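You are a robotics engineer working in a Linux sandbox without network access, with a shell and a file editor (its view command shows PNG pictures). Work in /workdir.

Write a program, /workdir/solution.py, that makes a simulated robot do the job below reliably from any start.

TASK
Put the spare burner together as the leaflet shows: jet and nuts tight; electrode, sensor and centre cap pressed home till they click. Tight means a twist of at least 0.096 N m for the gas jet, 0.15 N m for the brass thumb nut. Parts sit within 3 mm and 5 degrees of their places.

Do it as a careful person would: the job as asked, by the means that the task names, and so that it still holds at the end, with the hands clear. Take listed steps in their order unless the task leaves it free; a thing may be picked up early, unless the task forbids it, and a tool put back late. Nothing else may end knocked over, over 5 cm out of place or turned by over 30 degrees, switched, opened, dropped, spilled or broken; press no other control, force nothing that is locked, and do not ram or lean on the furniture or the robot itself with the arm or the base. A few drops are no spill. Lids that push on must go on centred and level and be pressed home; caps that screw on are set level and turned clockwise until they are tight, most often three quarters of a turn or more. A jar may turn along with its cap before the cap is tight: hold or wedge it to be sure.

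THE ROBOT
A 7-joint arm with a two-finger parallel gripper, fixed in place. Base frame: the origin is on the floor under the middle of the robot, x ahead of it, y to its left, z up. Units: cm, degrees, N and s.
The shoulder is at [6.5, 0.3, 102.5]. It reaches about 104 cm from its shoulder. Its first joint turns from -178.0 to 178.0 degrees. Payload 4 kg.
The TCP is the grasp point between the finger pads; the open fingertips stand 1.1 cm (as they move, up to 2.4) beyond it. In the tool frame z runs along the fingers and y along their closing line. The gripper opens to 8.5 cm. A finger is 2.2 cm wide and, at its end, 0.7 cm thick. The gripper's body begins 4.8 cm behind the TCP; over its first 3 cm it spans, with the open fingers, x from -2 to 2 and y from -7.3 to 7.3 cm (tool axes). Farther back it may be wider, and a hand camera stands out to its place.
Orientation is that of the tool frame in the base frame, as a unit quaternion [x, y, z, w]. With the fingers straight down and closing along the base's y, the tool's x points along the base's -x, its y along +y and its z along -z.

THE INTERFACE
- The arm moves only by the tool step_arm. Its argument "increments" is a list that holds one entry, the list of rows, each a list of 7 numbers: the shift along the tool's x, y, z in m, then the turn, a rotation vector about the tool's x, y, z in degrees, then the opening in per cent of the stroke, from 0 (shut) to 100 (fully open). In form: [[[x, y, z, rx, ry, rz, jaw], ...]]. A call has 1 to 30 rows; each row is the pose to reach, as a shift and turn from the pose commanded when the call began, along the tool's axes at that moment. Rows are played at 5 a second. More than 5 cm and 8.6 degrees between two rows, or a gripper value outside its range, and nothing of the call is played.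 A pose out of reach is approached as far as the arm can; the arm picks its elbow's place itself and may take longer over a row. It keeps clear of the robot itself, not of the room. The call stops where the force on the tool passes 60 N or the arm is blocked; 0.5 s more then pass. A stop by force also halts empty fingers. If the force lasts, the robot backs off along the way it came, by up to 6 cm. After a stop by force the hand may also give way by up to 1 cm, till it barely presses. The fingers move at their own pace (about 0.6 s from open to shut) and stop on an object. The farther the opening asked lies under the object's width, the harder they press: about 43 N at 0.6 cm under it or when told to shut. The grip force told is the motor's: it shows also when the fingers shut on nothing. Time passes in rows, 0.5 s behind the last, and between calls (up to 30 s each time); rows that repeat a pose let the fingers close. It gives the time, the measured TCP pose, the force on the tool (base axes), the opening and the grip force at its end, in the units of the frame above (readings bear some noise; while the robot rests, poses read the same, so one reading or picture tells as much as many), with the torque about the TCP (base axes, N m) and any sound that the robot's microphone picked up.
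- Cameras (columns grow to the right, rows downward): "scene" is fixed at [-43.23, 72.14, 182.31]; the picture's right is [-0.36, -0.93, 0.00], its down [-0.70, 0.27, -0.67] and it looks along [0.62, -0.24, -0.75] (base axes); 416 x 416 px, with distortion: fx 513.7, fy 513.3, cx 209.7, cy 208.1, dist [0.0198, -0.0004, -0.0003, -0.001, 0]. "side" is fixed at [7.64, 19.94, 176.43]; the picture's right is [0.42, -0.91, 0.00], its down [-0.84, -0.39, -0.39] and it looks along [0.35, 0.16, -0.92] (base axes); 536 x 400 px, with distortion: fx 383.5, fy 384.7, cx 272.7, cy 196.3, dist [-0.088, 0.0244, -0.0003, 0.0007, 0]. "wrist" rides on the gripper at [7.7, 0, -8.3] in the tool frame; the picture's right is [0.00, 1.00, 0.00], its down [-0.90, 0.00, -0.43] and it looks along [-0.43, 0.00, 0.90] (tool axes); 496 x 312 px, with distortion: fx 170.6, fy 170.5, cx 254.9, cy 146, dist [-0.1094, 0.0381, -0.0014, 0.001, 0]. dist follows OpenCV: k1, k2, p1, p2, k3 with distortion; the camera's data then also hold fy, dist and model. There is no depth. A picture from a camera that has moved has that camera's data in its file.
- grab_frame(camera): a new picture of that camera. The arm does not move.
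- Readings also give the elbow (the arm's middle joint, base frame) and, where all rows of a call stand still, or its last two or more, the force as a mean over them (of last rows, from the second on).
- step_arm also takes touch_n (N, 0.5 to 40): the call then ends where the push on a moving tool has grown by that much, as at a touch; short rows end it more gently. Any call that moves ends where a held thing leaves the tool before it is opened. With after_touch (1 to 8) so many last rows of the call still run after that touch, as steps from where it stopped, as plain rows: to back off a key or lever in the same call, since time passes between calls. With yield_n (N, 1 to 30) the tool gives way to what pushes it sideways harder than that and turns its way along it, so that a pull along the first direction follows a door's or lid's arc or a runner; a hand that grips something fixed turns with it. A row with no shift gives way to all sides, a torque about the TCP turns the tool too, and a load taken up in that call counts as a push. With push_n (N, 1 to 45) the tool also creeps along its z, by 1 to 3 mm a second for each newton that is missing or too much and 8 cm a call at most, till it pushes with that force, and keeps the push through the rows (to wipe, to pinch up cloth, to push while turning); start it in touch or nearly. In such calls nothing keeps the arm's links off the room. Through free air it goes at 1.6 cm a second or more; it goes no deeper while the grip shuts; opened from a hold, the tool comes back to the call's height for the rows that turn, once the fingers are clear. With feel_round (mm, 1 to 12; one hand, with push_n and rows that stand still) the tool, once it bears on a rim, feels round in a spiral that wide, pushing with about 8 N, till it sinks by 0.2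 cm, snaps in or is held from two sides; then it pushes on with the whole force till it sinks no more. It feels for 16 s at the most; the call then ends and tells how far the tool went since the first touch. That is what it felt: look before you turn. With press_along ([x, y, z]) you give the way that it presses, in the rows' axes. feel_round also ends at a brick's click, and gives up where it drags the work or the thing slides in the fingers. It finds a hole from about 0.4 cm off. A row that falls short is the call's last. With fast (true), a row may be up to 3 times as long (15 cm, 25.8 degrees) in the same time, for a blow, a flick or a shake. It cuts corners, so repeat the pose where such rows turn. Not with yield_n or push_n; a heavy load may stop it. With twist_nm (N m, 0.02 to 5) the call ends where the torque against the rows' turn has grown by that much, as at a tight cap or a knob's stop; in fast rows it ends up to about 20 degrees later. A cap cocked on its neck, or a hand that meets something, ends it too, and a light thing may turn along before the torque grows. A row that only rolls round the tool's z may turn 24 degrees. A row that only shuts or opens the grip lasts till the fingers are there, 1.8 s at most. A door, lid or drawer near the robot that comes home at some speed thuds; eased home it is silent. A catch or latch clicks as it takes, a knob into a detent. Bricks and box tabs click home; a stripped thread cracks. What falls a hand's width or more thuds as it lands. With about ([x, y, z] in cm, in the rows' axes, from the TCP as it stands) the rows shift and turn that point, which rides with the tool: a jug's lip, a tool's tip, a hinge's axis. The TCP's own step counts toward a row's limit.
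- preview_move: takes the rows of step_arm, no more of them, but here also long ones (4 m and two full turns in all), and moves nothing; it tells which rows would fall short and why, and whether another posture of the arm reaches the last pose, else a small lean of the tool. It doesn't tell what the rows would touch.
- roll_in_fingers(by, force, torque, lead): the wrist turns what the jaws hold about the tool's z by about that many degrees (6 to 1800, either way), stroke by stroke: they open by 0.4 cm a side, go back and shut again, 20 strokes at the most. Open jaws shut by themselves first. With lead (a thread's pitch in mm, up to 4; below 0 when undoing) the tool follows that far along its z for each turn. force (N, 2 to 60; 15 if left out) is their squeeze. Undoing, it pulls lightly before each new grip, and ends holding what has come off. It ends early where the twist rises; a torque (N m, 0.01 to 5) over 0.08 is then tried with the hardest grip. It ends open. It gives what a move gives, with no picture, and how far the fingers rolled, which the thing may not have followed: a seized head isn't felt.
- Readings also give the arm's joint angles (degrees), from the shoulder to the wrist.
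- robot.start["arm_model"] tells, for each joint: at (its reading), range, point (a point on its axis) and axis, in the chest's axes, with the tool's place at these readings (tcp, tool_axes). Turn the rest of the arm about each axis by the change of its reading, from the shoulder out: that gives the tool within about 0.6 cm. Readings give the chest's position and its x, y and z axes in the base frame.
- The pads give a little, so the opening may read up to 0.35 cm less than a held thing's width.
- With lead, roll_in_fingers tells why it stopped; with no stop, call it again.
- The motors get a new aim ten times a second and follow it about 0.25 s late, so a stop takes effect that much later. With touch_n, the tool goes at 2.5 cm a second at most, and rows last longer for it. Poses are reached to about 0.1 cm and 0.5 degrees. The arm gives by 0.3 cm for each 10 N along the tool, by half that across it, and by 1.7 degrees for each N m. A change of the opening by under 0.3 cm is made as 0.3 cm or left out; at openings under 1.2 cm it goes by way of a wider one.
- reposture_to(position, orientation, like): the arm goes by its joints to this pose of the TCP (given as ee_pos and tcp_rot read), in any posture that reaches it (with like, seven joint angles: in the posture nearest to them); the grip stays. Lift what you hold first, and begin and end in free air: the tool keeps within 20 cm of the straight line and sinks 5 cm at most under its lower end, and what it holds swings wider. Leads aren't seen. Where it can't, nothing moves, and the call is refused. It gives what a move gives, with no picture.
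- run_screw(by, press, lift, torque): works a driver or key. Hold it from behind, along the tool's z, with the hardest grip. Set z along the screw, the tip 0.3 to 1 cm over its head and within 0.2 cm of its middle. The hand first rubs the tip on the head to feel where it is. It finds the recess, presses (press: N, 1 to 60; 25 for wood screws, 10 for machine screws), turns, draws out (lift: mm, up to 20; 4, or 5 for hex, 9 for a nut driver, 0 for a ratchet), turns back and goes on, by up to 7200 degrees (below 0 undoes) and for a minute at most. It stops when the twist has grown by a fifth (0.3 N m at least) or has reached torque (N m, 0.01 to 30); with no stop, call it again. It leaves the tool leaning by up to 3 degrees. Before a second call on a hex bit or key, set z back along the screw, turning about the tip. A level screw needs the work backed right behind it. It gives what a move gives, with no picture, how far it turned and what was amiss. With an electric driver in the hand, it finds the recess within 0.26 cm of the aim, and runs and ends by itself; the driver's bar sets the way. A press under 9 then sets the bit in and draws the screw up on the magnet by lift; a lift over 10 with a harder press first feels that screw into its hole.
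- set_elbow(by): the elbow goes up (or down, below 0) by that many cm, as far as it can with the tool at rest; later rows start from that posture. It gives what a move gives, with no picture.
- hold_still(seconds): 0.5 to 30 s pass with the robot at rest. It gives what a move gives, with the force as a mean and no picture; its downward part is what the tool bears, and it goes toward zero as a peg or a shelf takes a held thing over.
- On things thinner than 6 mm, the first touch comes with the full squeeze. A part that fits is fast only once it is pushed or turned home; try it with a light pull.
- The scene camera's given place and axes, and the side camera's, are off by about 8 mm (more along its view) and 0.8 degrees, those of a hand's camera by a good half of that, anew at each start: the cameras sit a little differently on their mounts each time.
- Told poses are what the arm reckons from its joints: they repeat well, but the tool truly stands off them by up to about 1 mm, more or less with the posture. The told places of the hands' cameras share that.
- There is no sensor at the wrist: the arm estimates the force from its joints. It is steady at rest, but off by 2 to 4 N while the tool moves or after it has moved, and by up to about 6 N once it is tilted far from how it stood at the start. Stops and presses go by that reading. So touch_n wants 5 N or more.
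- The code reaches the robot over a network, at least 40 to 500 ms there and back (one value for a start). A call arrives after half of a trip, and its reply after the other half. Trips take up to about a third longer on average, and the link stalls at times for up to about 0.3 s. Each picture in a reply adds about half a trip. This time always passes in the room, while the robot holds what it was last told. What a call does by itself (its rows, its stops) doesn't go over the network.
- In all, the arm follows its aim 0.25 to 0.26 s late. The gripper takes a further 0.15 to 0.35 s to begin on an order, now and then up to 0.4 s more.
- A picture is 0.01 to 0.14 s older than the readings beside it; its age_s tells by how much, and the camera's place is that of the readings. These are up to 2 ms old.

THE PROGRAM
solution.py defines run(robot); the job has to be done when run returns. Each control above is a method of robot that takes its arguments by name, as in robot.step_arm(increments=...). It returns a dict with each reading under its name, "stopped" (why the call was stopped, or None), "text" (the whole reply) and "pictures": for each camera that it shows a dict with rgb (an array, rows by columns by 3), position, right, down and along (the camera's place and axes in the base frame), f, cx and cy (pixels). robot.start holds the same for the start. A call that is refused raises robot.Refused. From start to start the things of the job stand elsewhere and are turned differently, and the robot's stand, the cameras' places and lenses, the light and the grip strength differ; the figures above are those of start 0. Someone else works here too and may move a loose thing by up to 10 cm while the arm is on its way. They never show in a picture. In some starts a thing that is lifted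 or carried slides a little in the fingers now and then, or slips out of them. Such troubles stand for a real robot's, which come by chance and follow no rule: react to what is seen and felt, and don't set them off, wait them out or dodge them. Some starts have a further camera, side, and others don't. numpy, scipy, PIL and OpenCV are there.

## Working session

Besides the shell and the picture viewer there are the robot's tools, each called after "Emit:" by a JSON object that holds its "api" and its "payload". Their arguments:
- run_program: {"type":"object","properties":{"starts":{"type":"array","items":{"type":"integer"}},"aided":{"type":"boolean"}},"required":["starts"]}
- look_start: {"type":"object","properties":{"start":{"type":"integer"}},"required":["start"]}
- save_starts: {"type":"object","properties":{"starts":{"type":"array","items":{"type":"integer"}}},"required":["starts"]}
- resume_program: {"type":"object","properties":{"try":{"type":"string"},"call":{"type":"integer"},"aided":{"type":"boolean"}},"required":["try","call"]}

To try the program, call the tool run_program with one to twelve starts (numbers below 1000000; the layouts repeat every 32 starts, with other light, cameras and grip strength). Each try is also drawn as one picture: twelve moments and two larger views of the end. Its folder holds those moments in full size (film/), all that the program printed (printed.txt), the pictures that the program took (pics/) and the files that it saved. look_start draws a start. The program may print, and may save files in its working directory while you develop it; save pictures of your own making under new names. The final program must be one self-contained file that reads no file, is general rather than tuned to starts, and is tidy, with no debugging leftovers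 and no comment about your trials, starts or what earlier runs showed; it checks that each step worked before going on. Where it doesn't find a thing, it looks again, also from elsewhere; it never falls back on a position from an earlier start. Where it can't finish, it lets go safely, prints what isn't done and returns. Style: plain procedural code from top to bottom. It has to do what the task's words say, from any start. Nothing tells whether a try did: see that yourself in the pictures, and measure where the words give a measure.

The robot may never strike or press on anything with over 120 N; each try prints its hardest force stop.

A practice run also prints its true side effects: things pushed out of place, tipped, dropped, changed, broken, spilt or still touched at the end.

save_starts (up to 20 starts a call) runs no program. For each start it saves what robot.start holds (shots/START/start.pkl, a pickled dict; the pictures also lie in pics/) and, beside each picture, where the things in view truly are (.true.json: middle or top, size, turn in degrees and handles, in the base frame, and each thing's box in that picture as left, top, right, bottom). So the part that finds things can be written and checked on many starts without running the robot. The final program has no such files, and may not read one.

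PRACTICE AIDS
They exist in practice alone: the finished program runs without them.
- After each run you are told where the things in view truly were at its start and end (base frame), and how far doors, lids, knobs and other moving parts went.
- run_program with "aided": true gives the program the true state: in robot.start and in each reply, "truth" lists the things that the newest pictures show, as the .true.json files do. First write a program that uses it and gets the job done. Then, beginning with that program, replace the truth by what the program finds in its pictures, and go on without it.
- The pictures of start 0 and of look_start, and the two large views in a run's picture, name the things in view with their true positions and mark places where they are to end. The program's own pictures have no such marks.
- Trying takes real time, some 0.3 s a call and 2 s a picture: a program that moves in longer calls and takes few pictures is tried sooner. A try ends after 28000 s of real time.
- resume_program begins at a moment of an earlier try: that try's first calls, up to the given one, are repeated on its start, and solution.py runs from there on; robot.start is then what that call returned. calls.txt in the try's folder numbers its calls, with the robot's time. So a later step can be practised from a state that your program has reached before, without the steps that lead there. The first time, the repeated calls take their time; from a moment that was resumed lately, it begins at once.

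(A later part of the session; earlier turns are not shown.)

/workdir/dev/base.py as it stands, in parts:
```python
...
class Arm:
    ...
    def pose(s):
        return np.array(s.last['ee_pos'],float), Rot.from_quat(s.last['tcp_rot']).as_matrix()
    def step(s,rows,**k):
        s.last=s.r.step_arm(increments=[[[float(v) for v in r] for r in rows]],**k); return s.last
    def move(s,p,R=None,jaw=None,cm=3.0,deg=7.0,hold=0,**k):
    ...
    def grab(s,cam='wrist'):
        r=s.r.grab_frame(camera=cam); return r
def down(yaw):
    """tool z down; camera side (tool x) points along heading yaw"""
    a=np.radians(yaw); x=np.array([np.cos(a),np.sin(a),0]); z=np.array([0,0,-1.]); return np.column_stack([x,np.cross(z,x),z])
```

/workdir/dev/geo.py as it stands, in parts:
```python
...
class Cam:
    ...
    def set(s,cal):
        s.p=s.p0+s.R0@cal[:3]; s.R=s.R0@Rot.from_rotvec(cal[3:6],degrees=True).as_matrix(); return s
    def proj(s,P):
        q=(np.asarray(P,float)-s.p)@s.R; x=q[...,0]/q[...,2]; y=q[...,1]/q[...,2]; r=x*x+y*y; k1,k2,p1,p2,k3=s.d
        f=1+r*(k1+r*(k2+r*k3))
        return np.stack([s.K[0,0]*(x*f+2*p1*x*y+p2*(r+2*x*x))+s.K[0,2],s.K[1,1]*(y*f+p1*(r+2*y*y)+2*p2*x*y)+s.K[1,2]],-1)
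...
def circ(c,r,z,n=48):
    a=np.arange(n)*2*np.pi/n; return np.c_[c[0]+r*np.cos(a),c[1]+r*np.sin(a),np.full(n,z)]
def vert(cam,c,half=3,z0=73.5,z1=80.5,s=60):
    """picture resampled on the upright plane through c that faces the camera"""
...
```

View /workdir/dev/v.png

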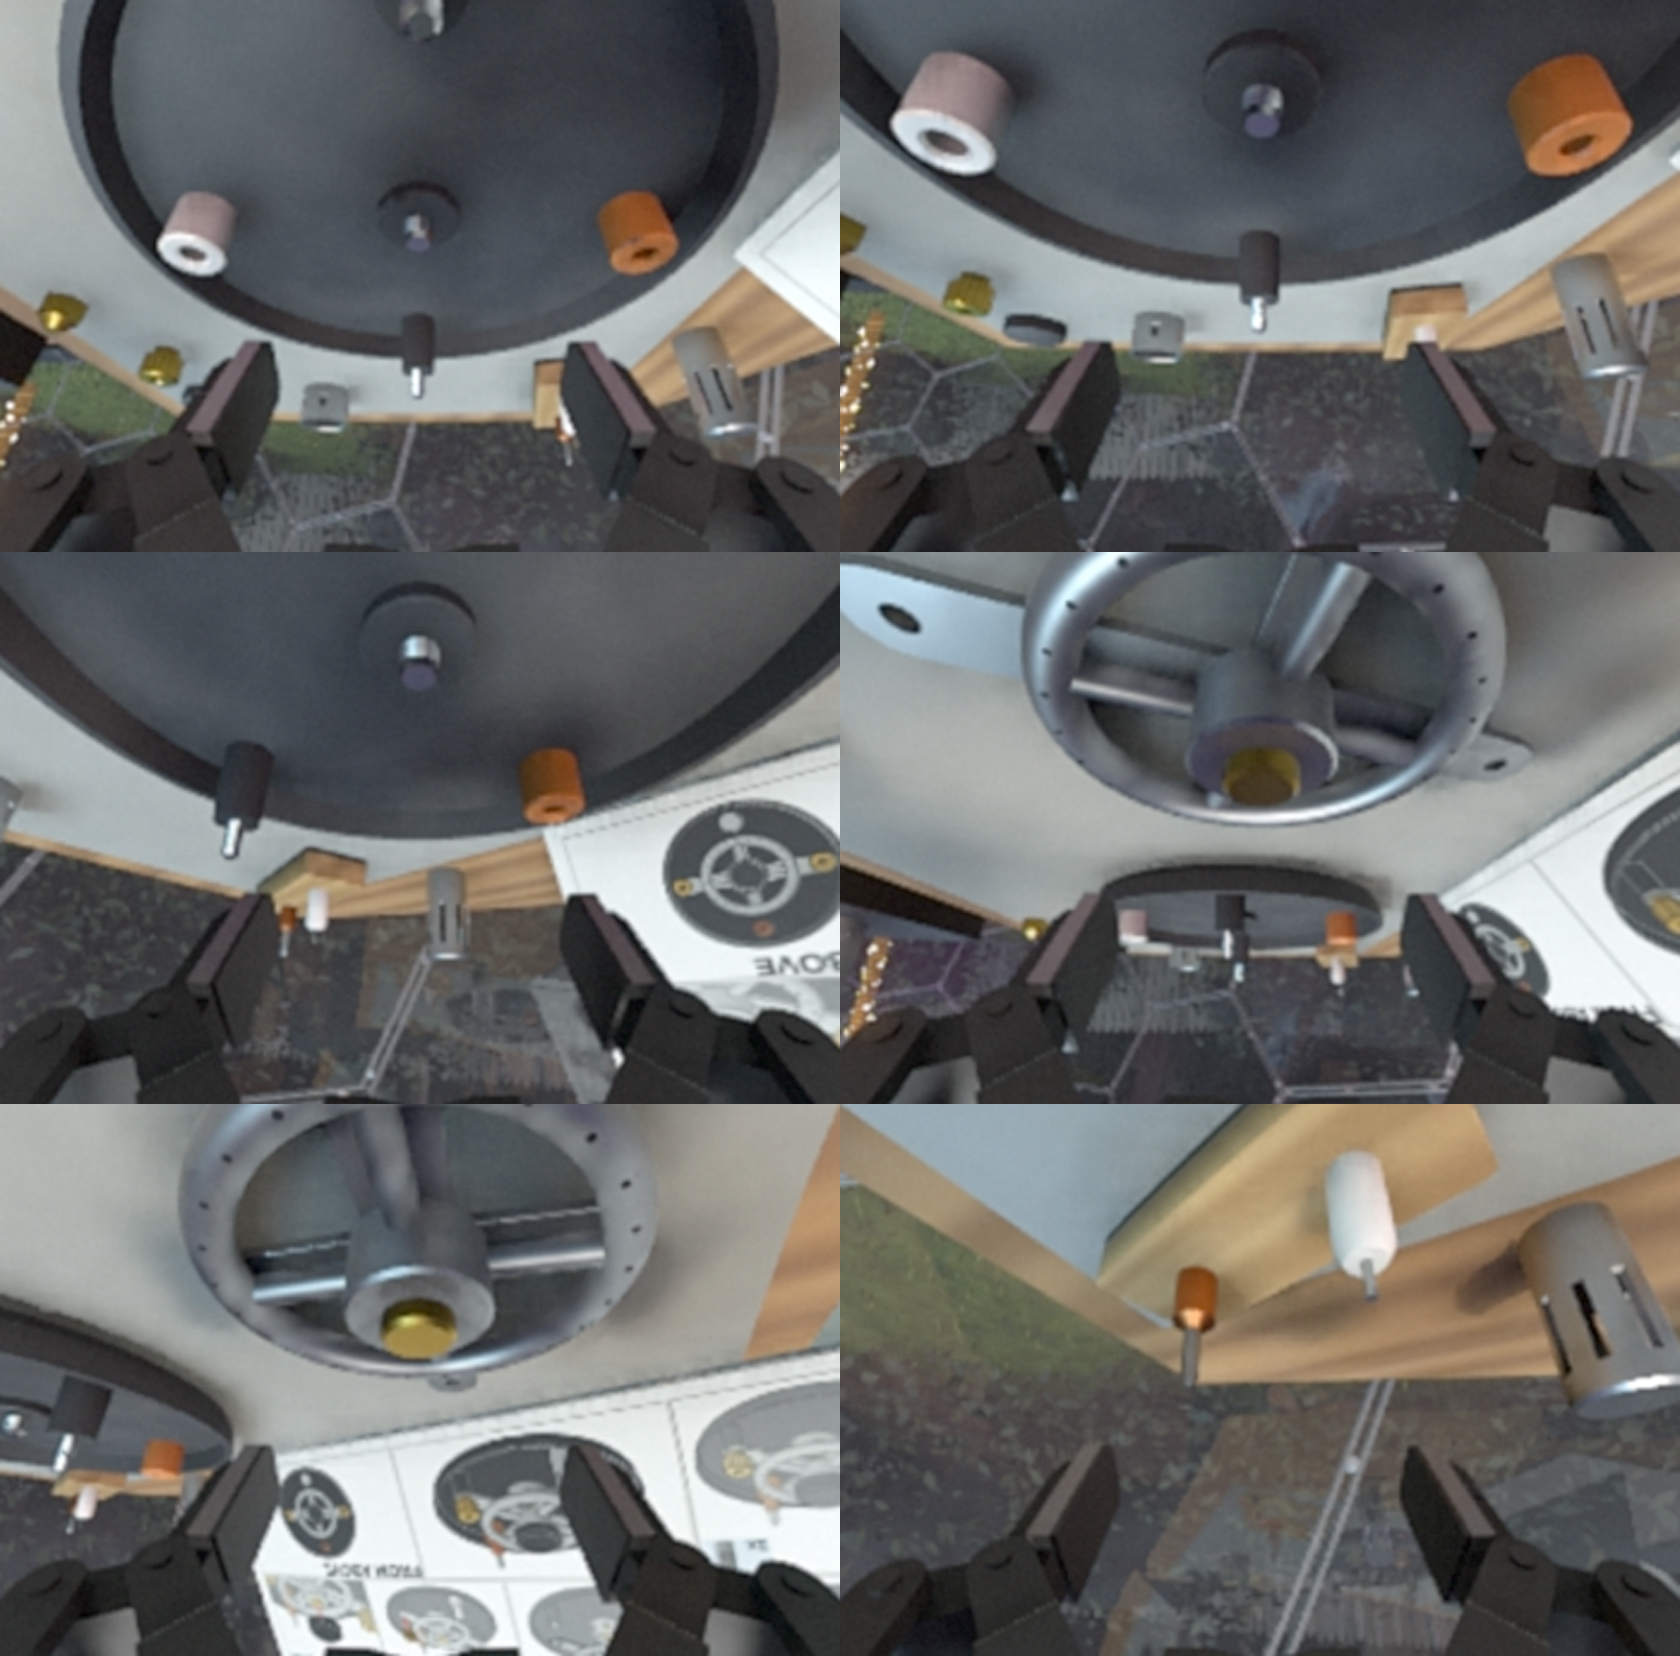

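```bash
cd /workdir; cat >> dev/geo.py <<'E'
def edges(cam,P,T,span,sign=None,sig=0.6):
    """P: model points, T: points a little outward. Returns found pixel, normal, strength"""
    uv=cam.proj(P); t=np.roll(uv,-1,0)-np.roll(uv,1,0); n=np.c_[t[:,1],-t[:,0]]; n/=np.linalg.norm(n,axis=1)[:,None]
    n*=np.sign(((cam.proj(T)-uv)*n).sum(1))[:,None]
    s=np.arange(-span-1,span+1.01,.25); X=uv[:,None]+n[:,None]*s[None,:,None]
    if not hasattr(cam,'sm'): cam.sm=gaussian_filter(cam.rgb.astype(float),(sig,sig,0))
    v=np.stack([map_coordinates(cam.sm[...,c],[X[...,1],X[...,0]],order=1,cval=np.nan) for c in range(3)],-1)
    g=v[:,4:]-v[:,:-4]; s=s[2:-2]
    m=np.linalg.norm(g,axis=2) if sign is None else g@np.array(sign)
    m=np.nan_to_num(m); k=np.clip(m.argmax(1),2,len(s)-3); i=np.arange(len(P))
    a,b,c=m[i,k-2],m[i,k],m[i,k+2]; off=np.clip(.5*(a-c)/np.minimum(a-2*b+c,-1e-6),-1,1)*.5
    return uv+n*(s[k]+off)[:,None],n,b*(np.abs(s[k])<span)
E
cat > dev/cal1.py <<'E'
import sys; sys.path.insert(0,'dev')
from geo import *; import pickle
L=pickle.load(open('runs/006_start3/log.pkl','rb'))[:14]+pickle.load(open('runs/007_start3/log.pkl','rb'))[:3]
cams=[Cam(l['pic']) for l in L]
names='x y yaw  R zr  do zo ro ho  dw zw rw hw'.split()
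x0=np.r_[np.zeros(6),51.7,9.7,0, 10.6,75.5, 7.5,76.3,1.15,.42, 7.5,76.3,1.05,.42,np.zeros(3*len(L))]
def model(x,e=0):
    cx,cy,yaw,R,zr,do,zo,ro,ho,dw,zw,rw,hw=x[6:19]; u=np.array([np.cos(np.radians(yaw)),np.sin(np.radians(yaw))]); c=np.array([cx,cy])
    return [circ(c,R+e,zr,90),circ(c+do*u,ro+e,zo,24),circ(c+do*u,ho+e,zo,16),circ(c-dw*u,rw+e,zw,24),circ(c-dw*u,hw+e,zw,16)]
sg=[(.58,.58,.58),(-.9,-.4,0),(.8,.5,.2),(-.58,-.58,-.58),(.58,.58,.58)]
x=x0.copy()
for span in (9,6,4,3,2,1.5,1.5):
    obs=[]
    for j,c in enumerate(cams):
        c.set(x[:6]); c.p=c.p+x[19+3*j:22+3*j]
        for k,(P,T) in enumerate(zip(model(x),model(x,.1))):
            if span>4 and k>0 : continue
            uv,n,b=edges(c,P,T,span,sg[k]); ok=(b>6)&(uv[:,1]<168)|(b>6)&(np.abs(uv[:,0]-255)<55)&(uv[:,1]<250)
            obs.append((j,k,ok,uv[ok],n[ok]))
    def res(x):
        M=model(x); out=[]
        for j,c in enumerate(cams): c.set(x[:6]); c.p=c.p+x[19+3*j:22+3*j]
        for j,k,ok,uv,n in obs: out.append(((cams[j].proj(M[k][ok])-uv)*n).sum(1))
        return np.r_[np.concatenate(out),x[19:]/.05*.3,(x[6:19]-x0[6:19])*.3,(x[9]-10.6)*0,x[:6]*.5]
    r=least_squares(res,x,loss='soft_l1',f_scale=.3); x=r.x
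    print(span,np.median(np.abs(r.fun)),x[:6].round(3),dict(zip(names,x[6:19].round(3).tolist())))
print(x[19:].reshape(-1,3).round(3)); np.save('dev/cal3.npy',x[:6])
E
python3 dev/cal1.py
```

```text
9 0.2781944056995576 [-0.374  0.027  0.05  -0.678  1.173 -0.588] {'x': 51.658, 'y': 9.552, 'yaw': -0.0, 'R': 10.383, 'zr': 75.926, 'do': 7.5, 'zo': 76.3, 'ro': 1.15, 'ho': 0.42, 'dw': 7.5, 'zw': 76.3, 'rw': 1.05, 'hw': 0.42}
6 0.2427092287194697 [-0.295  0.13  -0.02  -0.563  0.995 -0.427] {'x': 51.643, 'y': 9.589, 'yaw': 0.0, 'R': 10.408, 'zr': 76.003, 'do': 7.5, 'zo': 76.3, 'ro': 1.15, 'ho': 0.42, 'dw': 7.5, 'zw': 76.3, 'rw': 1.05, 'hw': 0.42}
4 0.2442821801974544 [ 0.008  0.195 -0.063 -0.372  0.166  0.006] {'x': 51.652, 'y': 9.641, 'yaw': -0.084, 'R': 10.471, 'zr': 75.969, 'do': 7.733, 'zo': 76.631, 'ro': 1.062, 'ho': 0.326, 'dw': 7.773, 'zw': 76.632, 'rw': 1.047, 'hw': 0.377}
3 0.19219473212578678 [ 0.014  0.265 -0.145 -0.27   0.158  0.   ] {'x': 51.64, 'y': 9.656, 'yaw': -0.179, 'R': 10.512, 'zr': 76.005, 'do': 7.748, 'zo': 76.73, 'ro': 1.09, 'ho': 0.367, 'dw': 7.79, 'zw': 76.719, 'rw': 1.099, 'hw': 0.448}
2 0.17357043118946555 [ 0.007  0.251 -0.165 -0.305  0.181 -0.009] {'x': 51.635, 'y': 9.659, 'yaw': -0.172, 'R': 10.53, 'zr': 75.995, 'do': 7.76, 'zo': 76.723, 'ro': 1.092, 'ho': 0.368, 'dw': 7.797, 'zw': 76.712, 'rw': 1.102, 'hw': 0.452}
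1.5 0.17043439548799422 [ 0.005  0.25  -0.165 -0.303  0.185  0.007] {'x': 51.634, 'y': 9.658, 'yaw': -0.192, 'R': 10.533, 'zr': 75.991, 'do': 7.761, 'zo': 76.721, 'ro': 1.093, 'ho': 0.367, 'dw': 7.799, 'zw': 76.707, 'rw': 1.103, 'hw': 0.451}
1.5 0.17115101519516532 [ 0.007  0.249 -0.166 -0.305  0.181  0.006] {'x': 51.634, 'y': 9.658, 'yaw': -0.191, 'R': 10.533, 'zr': 75.992, 'do': 7.76, 'zo': 76.722, 'ro': 1.093, 'ho': 0.367, 'dw': 7.799, 'zw': 76.708, 'rw': 1.103, 'hw': 0.452}
[[ 0.01  -0.03  -0.018]
 [ 0.025  0.007 -0.003]
 [ 0.004 -0.033 -0.026]
 [ 0.006  0.025  0.004]
 [ 0.058  0.347  0.213]
 [ 0.039 -0.033 -0.005]
 [-0.001  0.005 -0.022]
 [ 0.007 -0.025  0.028]
 [-0.005  0.034 -0.003]
 [ 0.002 -0.025 -0.006]
 [ 0.005  0.025 -0.015]
 [-0.019 -0.011 -0.001]
 [ 0.02   0.015 -0.02 ]
 [-0.023  0.005 -0.01 ]
 [-0.038 -0.006  0.008]
 [-0.053  0.024  0.031]
 [-0.042 -0.044  0.005]]
```

```bash
cd /workdir; cat >> dev/cal1.py <<'E'
I=[]
for j in (4,6,2,15):
    c=cams[j].set(x[:6]); im=cv2.resize(c.rgb[:,:,::-1],None,fx=3,fy=3,interpolation=cv2.INTER_CUBIC); im=(255*(im/255.)**0.7).astype(np.uint8)
    for P in model(x):
        for u in c.proj(P): cv2.circle(im,tuple(((u+.5)*3*16-8).astype(int).tolist()),12,(0,255,0),-1,16,4)
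    I.append(im[30:780,350:1200]); print(L[j]['pose'],L[j]['pic']['position'],L[j]['pic']['age_s'])
cv2.imwrite('dev/v.png',np.vstack([np.hstack(I[:2]),np.hstack(I[2:])]))
E
python3 dev/cal1.py | tail -12
```

```text
 [-0.038 -0.006  0.008]
 [-0.053  0.024  0.031]
 [-0.042 -0.044  0.005]]
(array([51.73,  9.63, 81.49]), array([[ 0.708063  ,  0.70614443, -0.00261278],
       [ 0.70614843, -0.708063  ,  0.00108432],
       [-0.00108432, -0.00261278, -0.999996  ]])) [57.14 15.04 89.68] 0.037
(array([51.71,  9.69, 81.47]), array([[ 0.99999   , -0.00399798,  0.00200399],
       [-0.00400198, -0.99999   ,  0.00199599],
       [ 0.00199599, -0.00200399, -0.999996  ]])) [59.34  9.6  89.73] 0.03
(array([51.77,  9.64, 81.47]), array([[-0.706761  ,  0.70744867, -0.00229691],
       [ 0.70744867,  0.706743  , -0.00554137],
       [-0.00229691, -0.00554137, -0.99998201]])) [46.29 15.12 89.66] 0.031Traceback (most recent call last):
  File "/workdir/dev/cal1.py", line 32, in <module>
    for u in c.proj(P): cv2.circle(im,tuple(((u+.5)*3*16-8).astype(int).tolist()),12,(0,255,0),-1,16,4)
                        ~~~~~~~~~~^^^^^^^^^^^^^^^^^^^^^^^^^^^^^^^^^^^^^^^^^^^^^^^^^^^^^^^^^^^^^^^^^^^^^
cv2.error: OpenCV(4.12.0) :-1: error: (-5:Bad argument) in function 'circle'
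> Overload resolution failed:
>  - Can't parse 'center'. Sequence item with index 1 has a wrong type
>  - Can't parse 'center'. Sequence item with index 1 has a wrong type
```

View /workdir/dev/v.png

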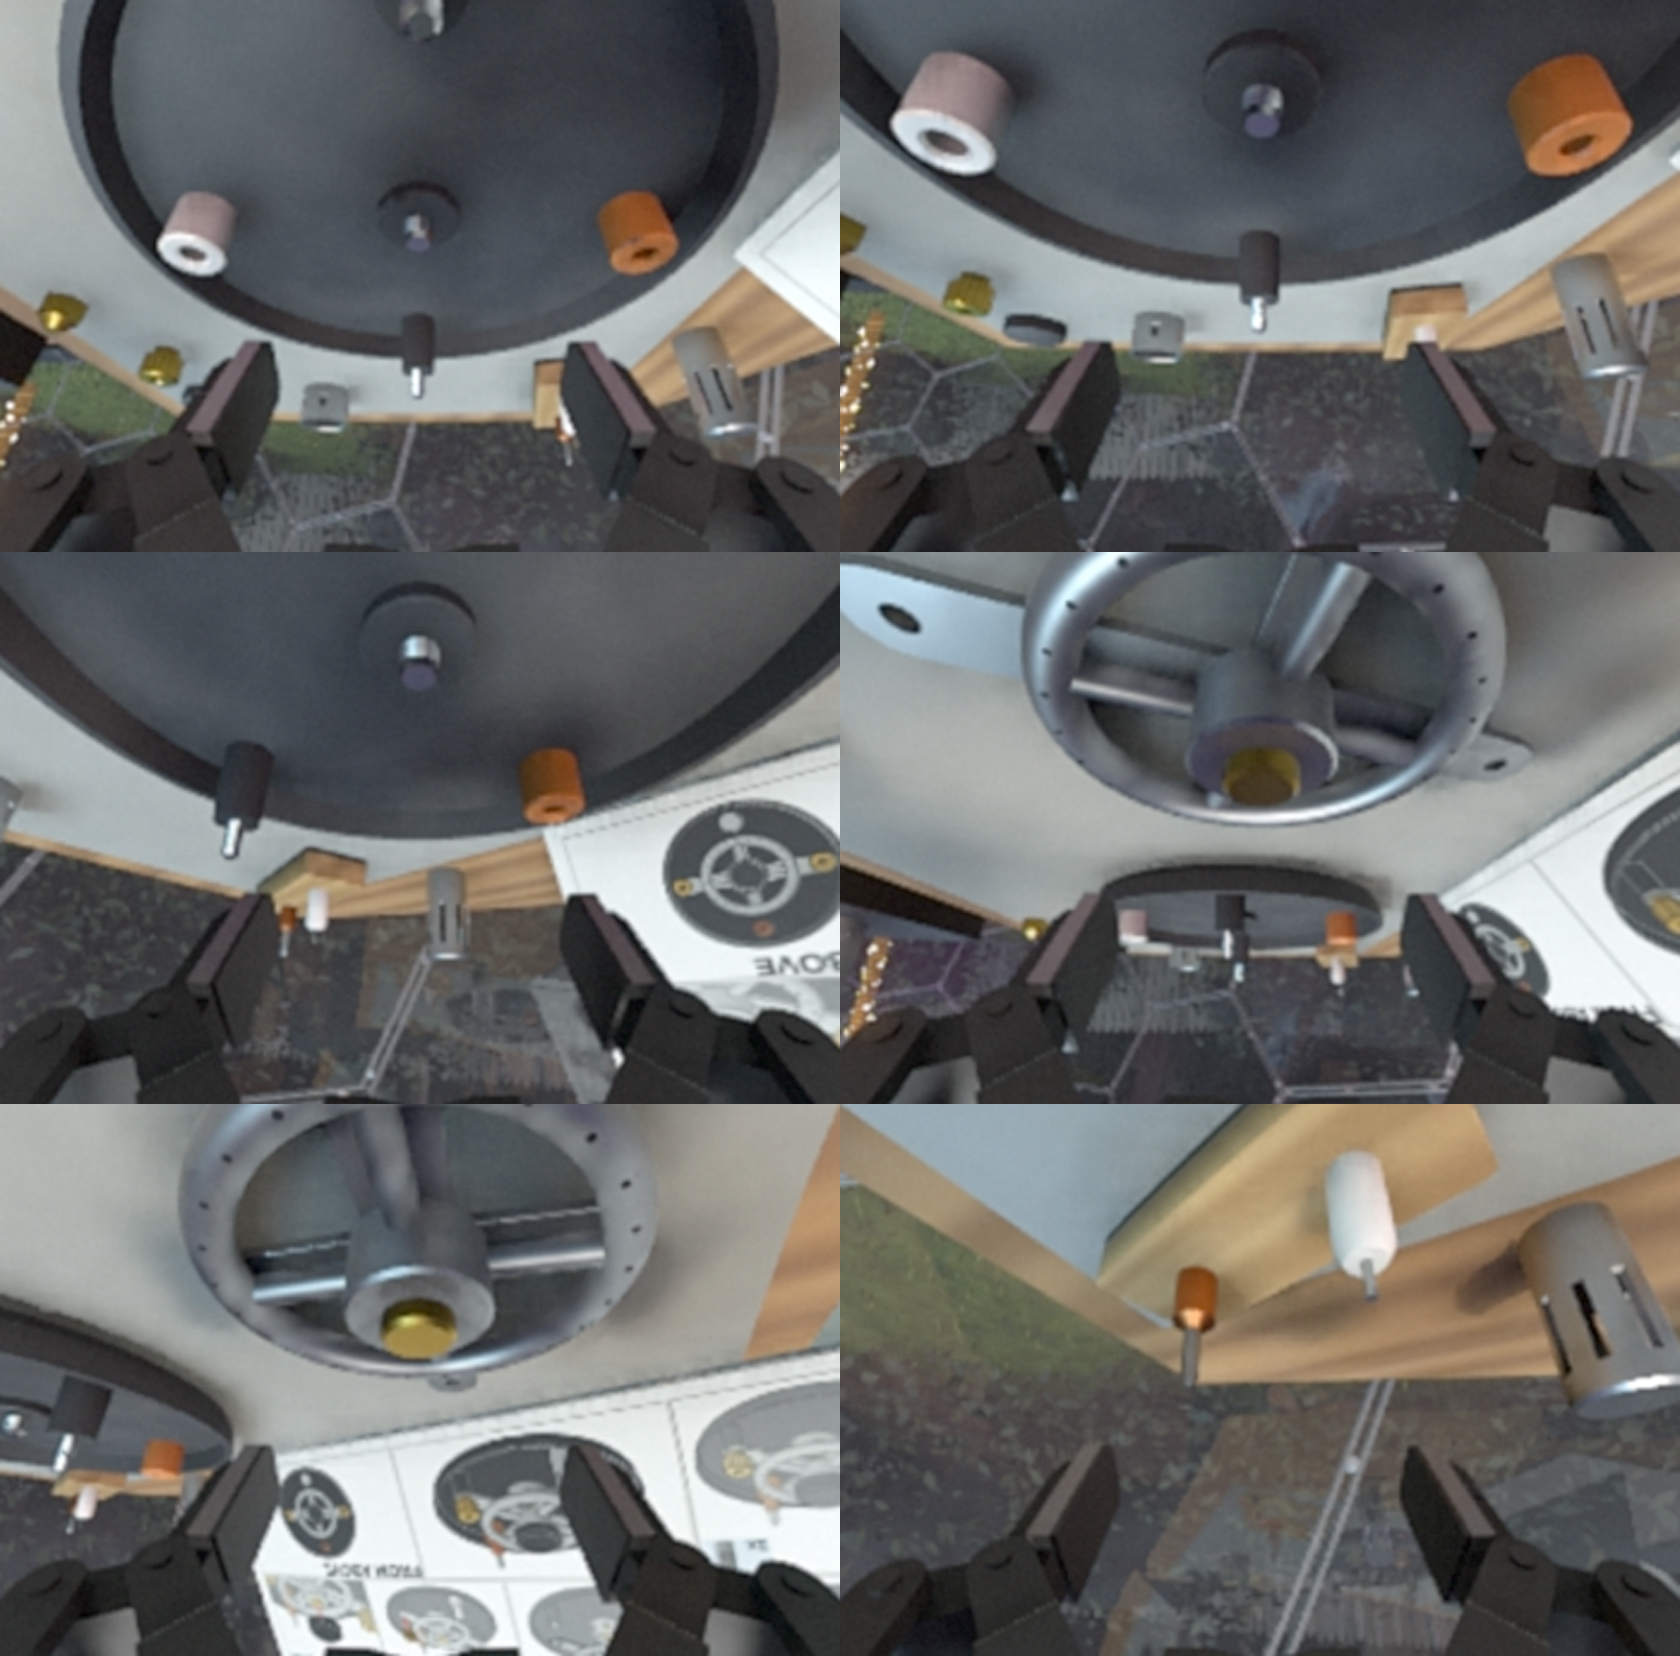

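```bash
cd /workdir; python3 - <<'E'
s=open('dev/cal1.py').read()
s=s[:s.index('I=[]')]
s=s.replace("np.r_[np.zeros(6),51.7,9.7,0, 10.6,75.5, 7.5,76.3,1.15,.42, 7.5,76.3,1.05,.42","np.r_[0,.25,-.16,-.3,.18,0,51.63,9.66,0, 10.55,76, 7.8,76.7,1.1,.42, 7.8,76.7,1.1,.42").replace("(9,6,4,3,2,1.5,1.5)","(2,1.5,1.5)")
open('dev/cal1.py','w').write(s)
E
python3 dev/cal1.py; cat > dev/prof.py <<'E'
import sys; sys.path.insert(0,'dev')
from geo import *; import pickle
cal=np.load('dev/cal3.npy'); L=pickle.load(open('runs/007_start3/log.pkl','rb'))
C=lambda i:Cam(L[i]['pic'],cal)
o=np.array([-.05,-.04]); p=np.array([51.63,9.66])
S=[(1,p),(1,p+[0,-7.8]),(1,p+[7.8,0]),(1,p+[-7.8,0]),(3,o+[53.3,32.1]),(7,o+[62.4,-8]),(7,o+[63.7,-13.4]),(8,o+[69.7,-2.6]),(9,o+[44.3,-12.1]),(6,o+[37.1,30.4]),(5,o+[31.7,1.8]),(1,o+[34,-13.5])]
I=[vert(C(i),c,half=2.5,s=55) for i,c in S]
cv2.imwrite('dev/v.png',np.vstack([np.hstack(I[:6]),np.hstack(I[6:])]))
E
python3 dev/prof.py
```

```text
2 0.18024494261246038 [ 0.016  0.275 -0.165 -0.285  0.164 -0.032] {'x': 51.636, 'y': 9.664, 'yaw': -0.137, 'R': 10.521, 'zr': 76.024, 'do': 7.755, 'zo': 76.755, 'ro': 1.093, 'ho': 0.373, 'dw': 7.788, 'zw': 76.743, 'rw': 1.1, 'hw': 0.447}
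1.5 0.17385268196035294 [ 0.014  0.282 -0.173 -0.272  0.164 -0.006] {'x': 51.637, 'y': 9.665, 'yaw': -0.168, 'R': 10.523, 'zr': 76.03, 'do': 7.753, 'zo': 76.758, 'ro': 1.095, 'ho': 0.368, 'dw': 7.789, 'zw': 76.748, 'rw': 1.101, 'hw': 0.45}
1.5 0.1718045821766532 [ 0.014  0.283 -0.172 -0.27   0.166 -0.009] {'x': 51.637, 'y': 9.665, 'yaw': -0.163, 'R': 10.523, 'zr': 76.029, 'do': 7.753, 'zo': 76.757, 'ro': 1.095, 'ho': 0.367, 'dw': 7.789, 'zw': 76.748, 'rw': 1.102, 'hw': 0.45}
[[ 0.011 -0.014 -0.008]
 [ 0.027  0.019 -0.002]
 [-0.001 -0.021 -0.015]
 [ 0.006  0.035  0.005]
 [-0.006 -0.012 -0.009]
 [ 0.046 -0.022 -0.005]
 [ 0.011  0.013 -0.012]
 [ 0.014 -0.018  0.031]
 [ 0.005  0.034  0.006]
 [ 0.008 -0.023 -0.005]
 [ 0.009  0.021 -0.007]
 [-0.017 -0.01  -0.003]
 [ 0.015  0.013 -0.01 ]
 [-0.024  0.007 -0.011]
 [-0.036 -0.005  0.013]
 [-0.051  0.025  0.033]
 [-0.031 -0.041  0.007]]
```

View /workdir/dev/v.png

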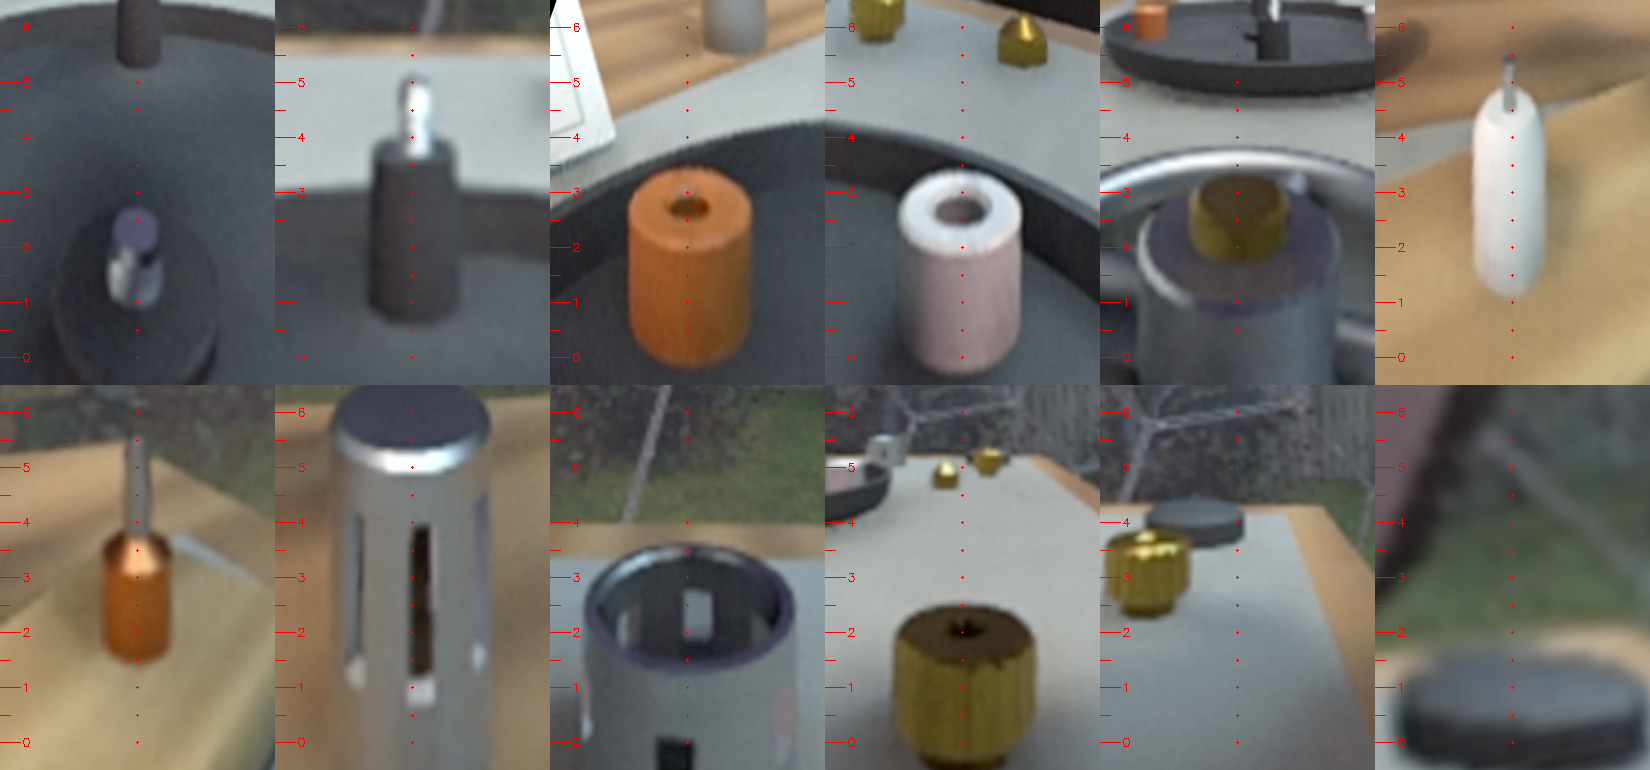

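```bash
cd /workdir; cat >> dev/base.py <<'E'
def show(a,tag):
    l=a.last; p,R=a.pose()
    ex=[t for t in l['text'].split('\n') if t.split(':')[0] not in ('time_s','ee_pos','tcp_rot','ft_force','wrist_torque','opening','gripper_force','joint angles','elbow','chest position','chest axes',"joints allow a turn about the tool's z of")]
    print(f"{tag} t={l['time_s']} p={l['ee_pos']} yaw={np.degrees(np.arctan2(R[1,0],R[0,0])):.1f} lean={np.degrees(R[:2,2]).round(2).tolist()} F={l['ft_force']} M={l['wrist_torque']} o={l['opening']} g={l['gripper_force']} q7={l['joint angles'][6]} {ex}")
def truth(a,name):
    r=a.grab('scene'); return [(t['centre'],t['yaw'],t['tilt']) for t in r['truth'] if t['name']==name]
E
cat dev/base.py > solution.py; cat >> solution.py <<'E'
def run(robot):
    a=Arm(robot)
    a.move([45,15,95],down(90)); show(a,'m')
    T=np.array([40,18,79.]);R=down(90)
    for i in range(5):
        a.move(T,R,jaw=35); show(a,'fine')
    for i in range(3):
        a.step([[0,0,0,0,0,0,35]]); show(a,'zero')
    for d in (.0002,.0002,.0002,.0002,-.0002,-.0002,-.0002,-.0002,.0005,.0005,-.0005,-.0005):
        a.step([[d,0,0,0,0,0,35]]); show(a,f'dx {d}')
    for j in (25,55):
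        a.move(T,R,jaw=j,hold=3)
        a.move(T-[0,0,4],R,cm=.25,touch_n=5); show(a,'touch')
        a.last=robot.hold_still(seconds=1); show(a,'hold')
        a.move(T,R); show(a,'up')
    print(truth(a,'gas jet'))
    a.move([31.7,1.8,85],down(71),jaw=50)
    print(truth(a,'gas jet'))
    a.move([31.7,1.8,80],down(71),jaw=50)
    print(truth(a,'gas jet'))
E
cat > dev/p.sh <<'E'
d=$(ls -d /workdir/runs/*/ | tail -1); echo $d; cut -c1-${1:-330} $d/printed.txt
E
```

```text
(no output)
```

Emit:
{"api": "run_program", "payload": {"starts": [3], "aided": true}}

```text
start 3: the program ran to its end; ended at 42 s after 34 calls; force stops 0; side effects: none; picture: runs/008_start3/film.png
truly, at the start (base frame, cm): air sleeve middle [44.3, -12.1, 75.4], turned -156.0 degrees; burner ring middle [53.3, 32.1, 75.5], turned -19.0 degrees; spark guard middle [69.7, -2.6, 77.1], turned -22.0 degrees; gas jet middle [31.7, 1.8, 74.9], turned 71.0 degrees; centre cap middle [34.0, -13.5, 74.7], turned 31.0 degrees; spark electrode middle [62.4, -8.0, 77.0], turned -77.0 degrees; flame sensor middle [63.7, -13.4, 77.1], turned -77.0 degrees; brass thumb nut middle [34.5, -4.6, 75.1], turned 175.0 degrees; brass thumb nut middle [37.1, 30.4, 75.1], turned 155.0 degrees; burner pan middle [51.7, 9.7, 76.5], turned -90.0 degrees; burner leaflet middle [75.6, 27.7, 87.3], turned -90.0 degrees; lamp board middle [43.7, 57.2, 74.8], turned -90.0 degrees; pink filter middle [58.2, 57.2, 74.6], turned -90.0 degrees
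truly, at the end (base frame, cm): air sleeve middle [44.3, -12.1, 75.4], turned -156.0 degrees; burner ring middle [53.3, 32.1, 75.5], turned -19.0 degrees; spark guard middle [69.7, -2.6, 77.1], turned -22.0 degrees; gas jet middle [31.7, 1.8, 74.9], turned 71.0 degrees; centre cap middle [34.0, -13.5, 74.7], turned 31.0 degrees; spark electrode middle [62.4, -8.0, 77.0], turned -77.0 degrees; flame sensor middle [63.7, -13.4, 77.1], turned -77.0 degrees; brass thumb nut middle [34.5, -4.6, 75.1], turned 175.0 degrees; brass thumb nut middle [37.1, 30.4, 75.1], turned 155.0 degrees; burner pan middle [51.7, 9.7, 76.5], turned -90.0 degrees; probe holder middle [63.1, -10.7, 75.0], turned -77.0 degrees
6] F=[0.3, 1.8, 0.2] M=[-0.23, 0.01, -0.11] o=2.97 g=0.1 q7=68.0 []
dx 0.0002 t=15.3 p=[40.0, 18.1, 78.94] yaw=89.8 lean=[0.08, -0.08] F=[0.3, 1.7, 0.9] M=[-0.19, -0.02, -0.12] o=2.97 g=0.0 q7=67.8 []
dx -0.0002 t=16.2 p=[40.0, 18.09, 78.93] yaw=89.8 lean=[-0.0, -0.16] F=[0.5, 1.7, 0.8] M=[-0.19, 0.01, -0.13] o=2.97 g=0.1 q7=67.8 []
dx -0.0002 t=17.2 p=[40.0, 18.1, 78.93] yaw=89.8 lean=[-0.0, -0.16] F=[0.3, 1.8, 0.9] M=[-0.2, -0.02, -0.13] o=2.97 g=0.0 q7=67.8 []
dx -0.0002 t=18.1 p=[40.0, 18.1, 78.93] yaw=89.8 lean=[-0.0, -0.16] F=[0.3, 1.6, 1.0] M=[-0.16, 0.0, -0.11] o=2.97 g=0.0 q7=67.8 []
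dx -0.0002 t=19.0 p=[40.11, 18.03, 78.95] yaw=89.8 lean=[-0.0, -0.16] F=[0.6, 1.9, 0.8] M=[-0.2, 0.03, -0.07] o=2.97 g=0.1 q7=67.9 []
dx 0.0005 t=19.9 p=[40.1, 18.03, 78.93] yaw=89.8 lean=[-0.0, -0.16] F=[0.4, 1.9, 0.8] M=[-0.21, 0.01, -0.08] o=2.97 g=0.0 q7=67.9 []
dx 0.0005 t=20.9 p=[40.0, 18.09, 78.93] yaw=89.8 lean=[-0.0, -0.16] F=[-0.2, 1.3, 0.9] M=[-0.11, -0.06, -0.09] o=2.97 g=0.2 q7=67.8 []
dx -0.0005 t=21.8 p=[40.01, 18.09, 78.93] yaw=89.8 lean=[-0.0, -0.16] F=[-0.2, 1.5, 0.8] M=[-0.14, -0.06, -0.09] o=2.97 g=0.1 q7=67.8 []
dx -0.0005 t=22.7 p=[40.01, 17.98, 78.93] yaw=89.8 lean=[-0.0, -0.16] F=[-0.1, 2.1, -0.2] M=[-0.21, -0.05, -0.08] o=2.97 g=0.0 q7=67.9 []
touch t=27.6 p=[40.07, 18.0, 76.42] yaw=89.8 lean=[0.08, -0.08] F=[0.0, 1.3, 0.5] M=[-0.17, -0.11, -0.09] o=2.16 g=0.0 q7=69.8 ["stopped in row 13: the force on the tool changed by as much as was asked; the commanded pose now lies on the row's line, as far along as the tool got"]
hold t=29.3 p=[40.07, 18.0, 76.42] yaw=89.8 lean=[0.08, -0.08] F=[-0.1, 1.3, 0.0] M=[-0.18, -0.13, -0.1] o=2.16 g=0.0 q7=69.7 ['mean force: [-0.03, 1.33, 0.06]']
up t=30.2 p=[39.92, 18.0, 79.02] yaw=89.8 lean=[0.08, 0.08] F=[0.4, 2.4, -0.3] M=[-0.3, -0.04, -0.2] o=2.16 g=0.1 q7=68.9 []
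touch t=35.2 p=[40.01, 18.02, 76.16] yaw=90.2 lean=[0.0, 0.0] F=[0.2, 1.1, 1.9] M=[-0.31, 0.13, -0.2] o=4.65 g=0.1 q7=69.4 ["stopped in row 14: the force on the tool changed by as much as was asked; the commanded pose now lies on the row's line, as far along as the tool got"]
hold t=36.9 p=[40.04, 18.02, 76.16] yaw=90.2 lean=[0.0, 0.0] F=[0.6, 1.3, 1.4] M=[-0.33, 0.17, -0.21] o=4.65 g=0.0 q7=69.4 ['mean force: [0.48, 1.23, 1.41]']
up t=37.9 p=[40.05, 17.99, 79.05] yaw=90.2 lean=[0.24, 0.08] F=[0.8, 1.4, -1.2] M=[-0.24, 0.14, -0.14] o=4.65 g=0.0 q7=68.6 []
[([31.7, 1.8, 74.9], 71.0, 0)]
[([31.7, 1.8, 74.9], 71.0, 0)]
[([31.7, 1.8, 74.9], 71.0, 0)]
```

```bash
cd /workdir; sh dev/p.sh
```

```text
/workdir/runs/008_start3/
m t=3.2 p=[44.99, 14.98, 95.05] yaw=89.7 lean=[-0.32, 0.0] F=[1.8, 1.3, 0.1] M=[-0.26, 0.22, 0.01] o=8.51 g=0.1 q7=73.0 []
fine t=5.2 p=[40.04, 17.95, 78.98] yaw=90.3 lean=[0.0, -0.16] F=[1.0, 1.6, 1.1] M=[-0.31, 0.24, -0.23] o=2.97 g=0.0 q7=68.4 []
fine t=6.1 p=[40.05, 18.03, 78.92] yaw=89.8 lean=[0.32, 0.32] F=[0.5, 2.2, 0.7] M=[-0.4, 0.14, -0.25] o=2.97 g=0.0 q7=68.4 []
fine t=7.0 p=[39.97, 18.01, 79.05] yaw=90.3 lean=[0.08, -0.08] F=[1.3, 1.5, 0.0] M=[-0.21, 0.2, -0.19] o=2.97 g=0.0 q7=68.3 []
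fine t=7.9 p=[39.97, 18.01, 79.04] yaw=89.8 lean=[-0.0, -0.16] F=[1.6, 0.9, 0.4] M=[-0.17, 0.25, -0.19] o=2.97 g=0.0 q7=67.9 []
fine t=8.8 p=[40.05, 17.96, 78.93] yaw=89.8 lean=[-0.0, -0.16] F=[1.3, 0.8, 0.2] M=[-0.11, 0.22, -0.1] o=2.97 g=0.1 q7=68.0 []
zero t=9.8 p=[40.05, 17.96, 78.94] yaw=89.8 lean=[0.08, -0.08] F=[1.3, 0.9, 0.2] M=[-0.12, 0.23, -0.1] o=2.97 g=0.0 q7=68.0 ['mean force: [1.32, 0.81, 0.29]']
zero t=10.7 p=[40.04, 17.96, 78.94] yaw=89.8 lean=[-0.0, -0.16] F=[1.4, 0.8, 0.3] M=[-0.1, 0.24, -0.09] o=2.97 g=0.0 q7=68.0 ['mean force: [1.3, 0.81, 0.28]']
zero t=11.6 p=[40.04, 17.96, 78.94] yaw=89.8 lean=[-0.0, -0.16] F=[1.3, 0.8, 0.3] M=[-0.11, 0.24, -0.1] o=2.97 g=0.1 q7=68.0 ['mean force: [1.31, 0.8, 0.29]']
dx 0.0002 t=12.6 p=[40.04, 17.96, 78.94] yaw=89.8 lean=[-0.0, -0.16] F=[1.3, 0.8, 0.3] M=[-0.11, 0.23, -0.09] o=2.97 g=0.0 q7=68.0 []
dx 0.0002 t=13.5 p=[40.09, 18.04, 78.95] yaw=89.8 lean=[-0.0, -0.16] F=[0.2, 1.7, 0.2] M=[-0.21, 0.0, -0.1] o=2.97 g=0.1 q7=67.9 []
dx 0.0002 t=14.4 p=[40.09, 18.03, 78.95] yaw=89.8 lean=[-0.0, -0.16] F=[0.3, 1.8, 0.2] M=[-0.23, 0.01, -0.11] o=2.97 g=0.1 q7=68.0 []
dx 0.0002 t=15.3 p=[40.0, 18.1, 78.94] yaw=89.8 lean=[0.08, -0.08] F=[0.3, 1.7, 0.9] M=[-0.19, -0.02, -0.12] o=2.97 g=0.0 q7=67.8 []
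dx -0.0002 t=16.2 p=[40.0, 18.09, 78.93] yaw=89.8 lean=[-0.0, -0.16] F=[0.5, 1.7, 0.8] M=[-0.19, 0.01, -0.13] o=2.97 g=0.1 q7=67.8 []
dx -0.0002 t=17.2 p=[40.0, 18.1, 78.93] yaw=89.8 lean=[-0.0, -0.16] F=[0.3, 1.8, 0.9] M=[-0.2, -0.02, -0.13] o=2.97 g=0.0 q7=67.8 []
dx -0.0002 t=18.1 p=[40.0, 18.1, 78.93] yaw=89.8 lean=[-0.0, -0.16] F=[0.3, 1.6, 1.0] M=[-0.16, 0.0, -0.11] o=2.97 g=0.0 q7=67.8 []
dx -0.0002 t=19.0 p=[40.11, 18.03, 78.95] yaw=89.8 lean=[-0.0, -0.16] F=[0.6, 1.9, 0.8] M=[-0.2, 0.03, -0.07] o=2.97 g=0.1 q7=67.9 []
dx 0.0005 t=19.9 p=[40.1, 18.03, 78.93] yaw=89.8 lean=[-0.0, -0.16] F=[0.4, 1.9, 0.8] M=[-0.21, 0.01, -0.08] o=2.97 g=0.0 q7=67.9 []
dx 0.0005 t=20.9 p=[40.0, 18.09, 78.93] yaw=89.8 lean=[-0.0, -0.16] F=[-0.2, 1.3, 0.9] M=[-0.11, -0.06, -0.09] o=2.97 g=0.2 q7=67.8 []
dx -0.0005 t=21.8 p=[40.01, 18.09, 78.93] yaw=89.8 lean=[-0.0, -0.16] F=[-0.2, 1.5, 0.8] M=[-0.14, -0.06, -0.09] o=2.97 g=0.1 q7=67.8 []
dx -0.0005 t=22.7 p=[40.01, 17.98, 78.93] yaw=89.8 lean=[-0.0, -0.16] F=[-0.1, 2.1, -0.2] M=[-0.21, -0.05, -0.08] o=2.97 g=0.0 q7=67.9 []
touch t=27.6 p=[40.07, 18.0, 76.42] yaw=89.8 lean=[0.08, -0.08] F=[0.0, 1.3, 0.5] M=[-0.17, -0.11, -0.09] o=2.16 g=0.0 q7=69.8 ["stopped in row 13: the force on the tool changed by as much as was asked; the commanded pose now lies on the row's line, as far along as the tool got"]
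hold t=29.3 p=[40.07, 18.0, 76.42] yaw=89.8 lean=[0.08, -0.08] F=[-0.1, 1.3, 0.0] M=[-0.18, -0.13, -0.1] o=2.16 g=0.0 q7=69.7 ['mean force: [-0.03, 1.33, 0.06]']
up t=30.2 p=[39.92, 18.0, 79.02] yaw=89.8 lean=[0.08, 0.08] F=[0.4, 2.4, -0.3] M=[-0.3, -0.04, -0.2] o=2.16 g=0.1 q7=68.9 []
touch t=35.2 p=[40.01, 18.02, 76.16] yaw=90.2 lean=[0.0, 0.0] F=[0.2, 1.1, 1.9] M=[-0.31, 0.13, -0.2] o=4.65 g=0.1 q7=69.4 ["stopped in row 14: the force on the tool changed by as much as was asked; the commanded pose now lies on the row's line, as far along as the tool got"]
hold t=36.9 p=[40.04, 18.02, 76.16] yaw=90.2 lean=[0.0, 0.0] F=[0.6, 1.3, 1.4] M=[-0.33, 0.17, -0.21] o=4.65 g=0.0 q7=69.4 ['mean force: [0.48, 1.23, 1.41]']
up t=37.9 p=[40.05, 17.99, 79.05] yaw=90.2 lean=[0.24, 0.08] F=[0.8, 1.4, -1.2] M=[-0.24, 0.14, -0.14] o=4.65 g=0.0 q7=68.6 []
[([31.7, 1.8, 74.9], 71.0, 0)]
[([31.7, 1.8, 74.9], 71.0, 0)]
[([31.7, 1.8, 74.9], 71.0, 0)]
```

```bash
cd /workdir; cat > dev/base.py <<'E'
import numpy as np, cv2, pickle, os, time, functools
from scipy.spatial.transform import Rotation as Rot
LOGF=open('log.txt','w'); print=functools.partial(print,file=LOGF,flush=True)
class Arm:
    def __init__(s,robot):
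        s.r=robot; s.last=robot.start; s.jaw=100.0; s.log=[]
        if 'ee_pos' not in s.last: s.last=robot.hold_still(seconds=.5)
        s.sync()
    def pose(s):
        return np.array(s.last['ee_pos'],float), Rot.from_quat(s.last['tcp_rot']).as_matrix()
    def sync(s): s.p,s.R=s.pose()
    def step(s,rows,**k):
        s.last=s.r.step_arm(increments=[[[float(v) for v in r] for r in rows]],**k)
        s.p=s.p+s.R@np.array(rows[-1][:3])*100; s.R=s.R@Rot.from_rotvec(rows[-1][3:6],degrees=True).as_matrix()
        p,R=s.pose()
        if s.last['stopped'] or 'push_n' in k or np.linalg.norm(p-s.p)>.4: s.sync()
        else:
            s.p+=.3*(p-s.p); s.R=s.R@Rot.from_rotvec(.3*Rot.from_matrix(s.R.T@R).as_rotvec()).as_matrix()
        return s.last
    def move(s,p=None,R=None,jaw=None,cm=3.0,deg=7.0,hold=0,**k):
        if p is None: p=s.p
        if R is None: R=s.R
        if jaw is not None: s.jaw=jaw
        while True:
            d=s.R.T@(np.asarray(p)-s.p); w=Rot.from_matrix(s.R.T@R).as_rotvec(degrees=True)
            n=int(max(1,np.ceil(np.linalg.norm(d)/cm),np.ceil(np.linalg.norm(w)/deg)))
            m=min(n,30-hold)
            rows=[[*(d*(i+1)/n/100),*(w*(i+1)/n),s.jaw] for i in range(m)]
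            if m==n: rows+= [rows[-1]]*hold
            s.step(rows,**k)
            if m==n or s.last['stopped']: return s.last
    def shot(s,tag):
        r=s.r.grab_frame(camera='wrist'); s.log.append(dict(tag=tag,pose=s.pose(),pic=r['pictures']['wrist'],q=s.last['joint angles'],opening=s.last['opening'],truth=r.get('truth')))
        pickle.dump(s.log,open('log.pkl','wb'))
    def roll(s,**k):
        s.last=s.r.roll_in_fingers(**k); s.sync(); s.jaw=s.last['opening']/.0852; show(s,'roll')
def down(yaw):
    a=np.radians(yaw); x=np.array([np.cos(a),np.sin(a),0]); z=np.array([0,0,-1.]); return np.column_stack([x,np.cross(z,x),z])
def show(a,tag):
    l=a.last; p,R=a.pose()
    ex=[t for t in l['text'].split('\n') if t.split(':')[0] not in ('time_s','ee_pos','tcp_rot','ft_force','wrist_torque','opening','gripper_force','joint angles','elbow','chest position','chest axes',"joints allow a turn about the tool's z of")]
    print(f"{tag} t={l['time_s']} p={l['ee_pos']} yaw={np.degrees(np.arctan2(R[1,0],R[0,0])):.1f} F={l['ft_force']} M={l['wrist_torque']} o={l['opening']} g={l['gripper_force']} q7={l['joint angles'][6]} {ex}".replace("the force on the tool changed by as much as was asked; the commanded pose now lies on the row's line, as far along as the tool got",'TOUCH'))
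def truth(a,name):
    r=a.r.hold_still(seconds=.5); a.last=r
    if 'truth' not in r: r=a.r.grab_frame(camera='scene')
    return [(t['centre'],t['yaw'],t['tilt']) for t in r['truth'] if t['name']==name]
PAN=np.array([51.64,9.665]); OFF=np.array([-.05,-.04])
E
cat > dev/p.sh <<'E'
d=$(ls -d /workdir/runs/*/ | tail -1); echo $d; cut -c1-${1:-400} $d/log.txt; tail -5 $d/printed.txt
E
cat dev/base.py > solution.py; cat >> solution.py <<'E'
def run(robot):
    a=Arm(robot)
    a.move([40,10,90],down(101),jaw=50); a.shot('a')
    j=np.array(truth(a,'gas jet')[0][0][:2])+OFF
    a.move([*j,80]); a.shot('b'); print(truth(a,'gas jet'))
    a.move([*j,76.62],cm=1); show(a,'at'); a.shot('pre')
    a.move(jaw=20,hold=3); show(a,'grip'); a.shot('grip')
    a.move([*j,84]); show(a,'lift'); a.shot('lift'); print(truth(a,'gas jet'))
    a.move([*PAN,84],down(90)); a.move([*PAN,79.3]); show(a,'over'); a.shot('over'); print(truth(a,'gas jet'))
    a.move([*PAN,77],cm=.15,touch_n=5); show(a,'touch'); a.shot('touch'); print(truth(a,'gas jet'))
    for i in range(8):
        a.roll(by=90,lead=1.0,torque=.12,force=15); print(truth(a,'gas jet'))
    a.shot('end')
    a.move(jaw=45,hold=2); a.move([*PAN,82]); a.shot('up'); print(truth(a,'gas jet'))
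E
```

```text
(no output)
```

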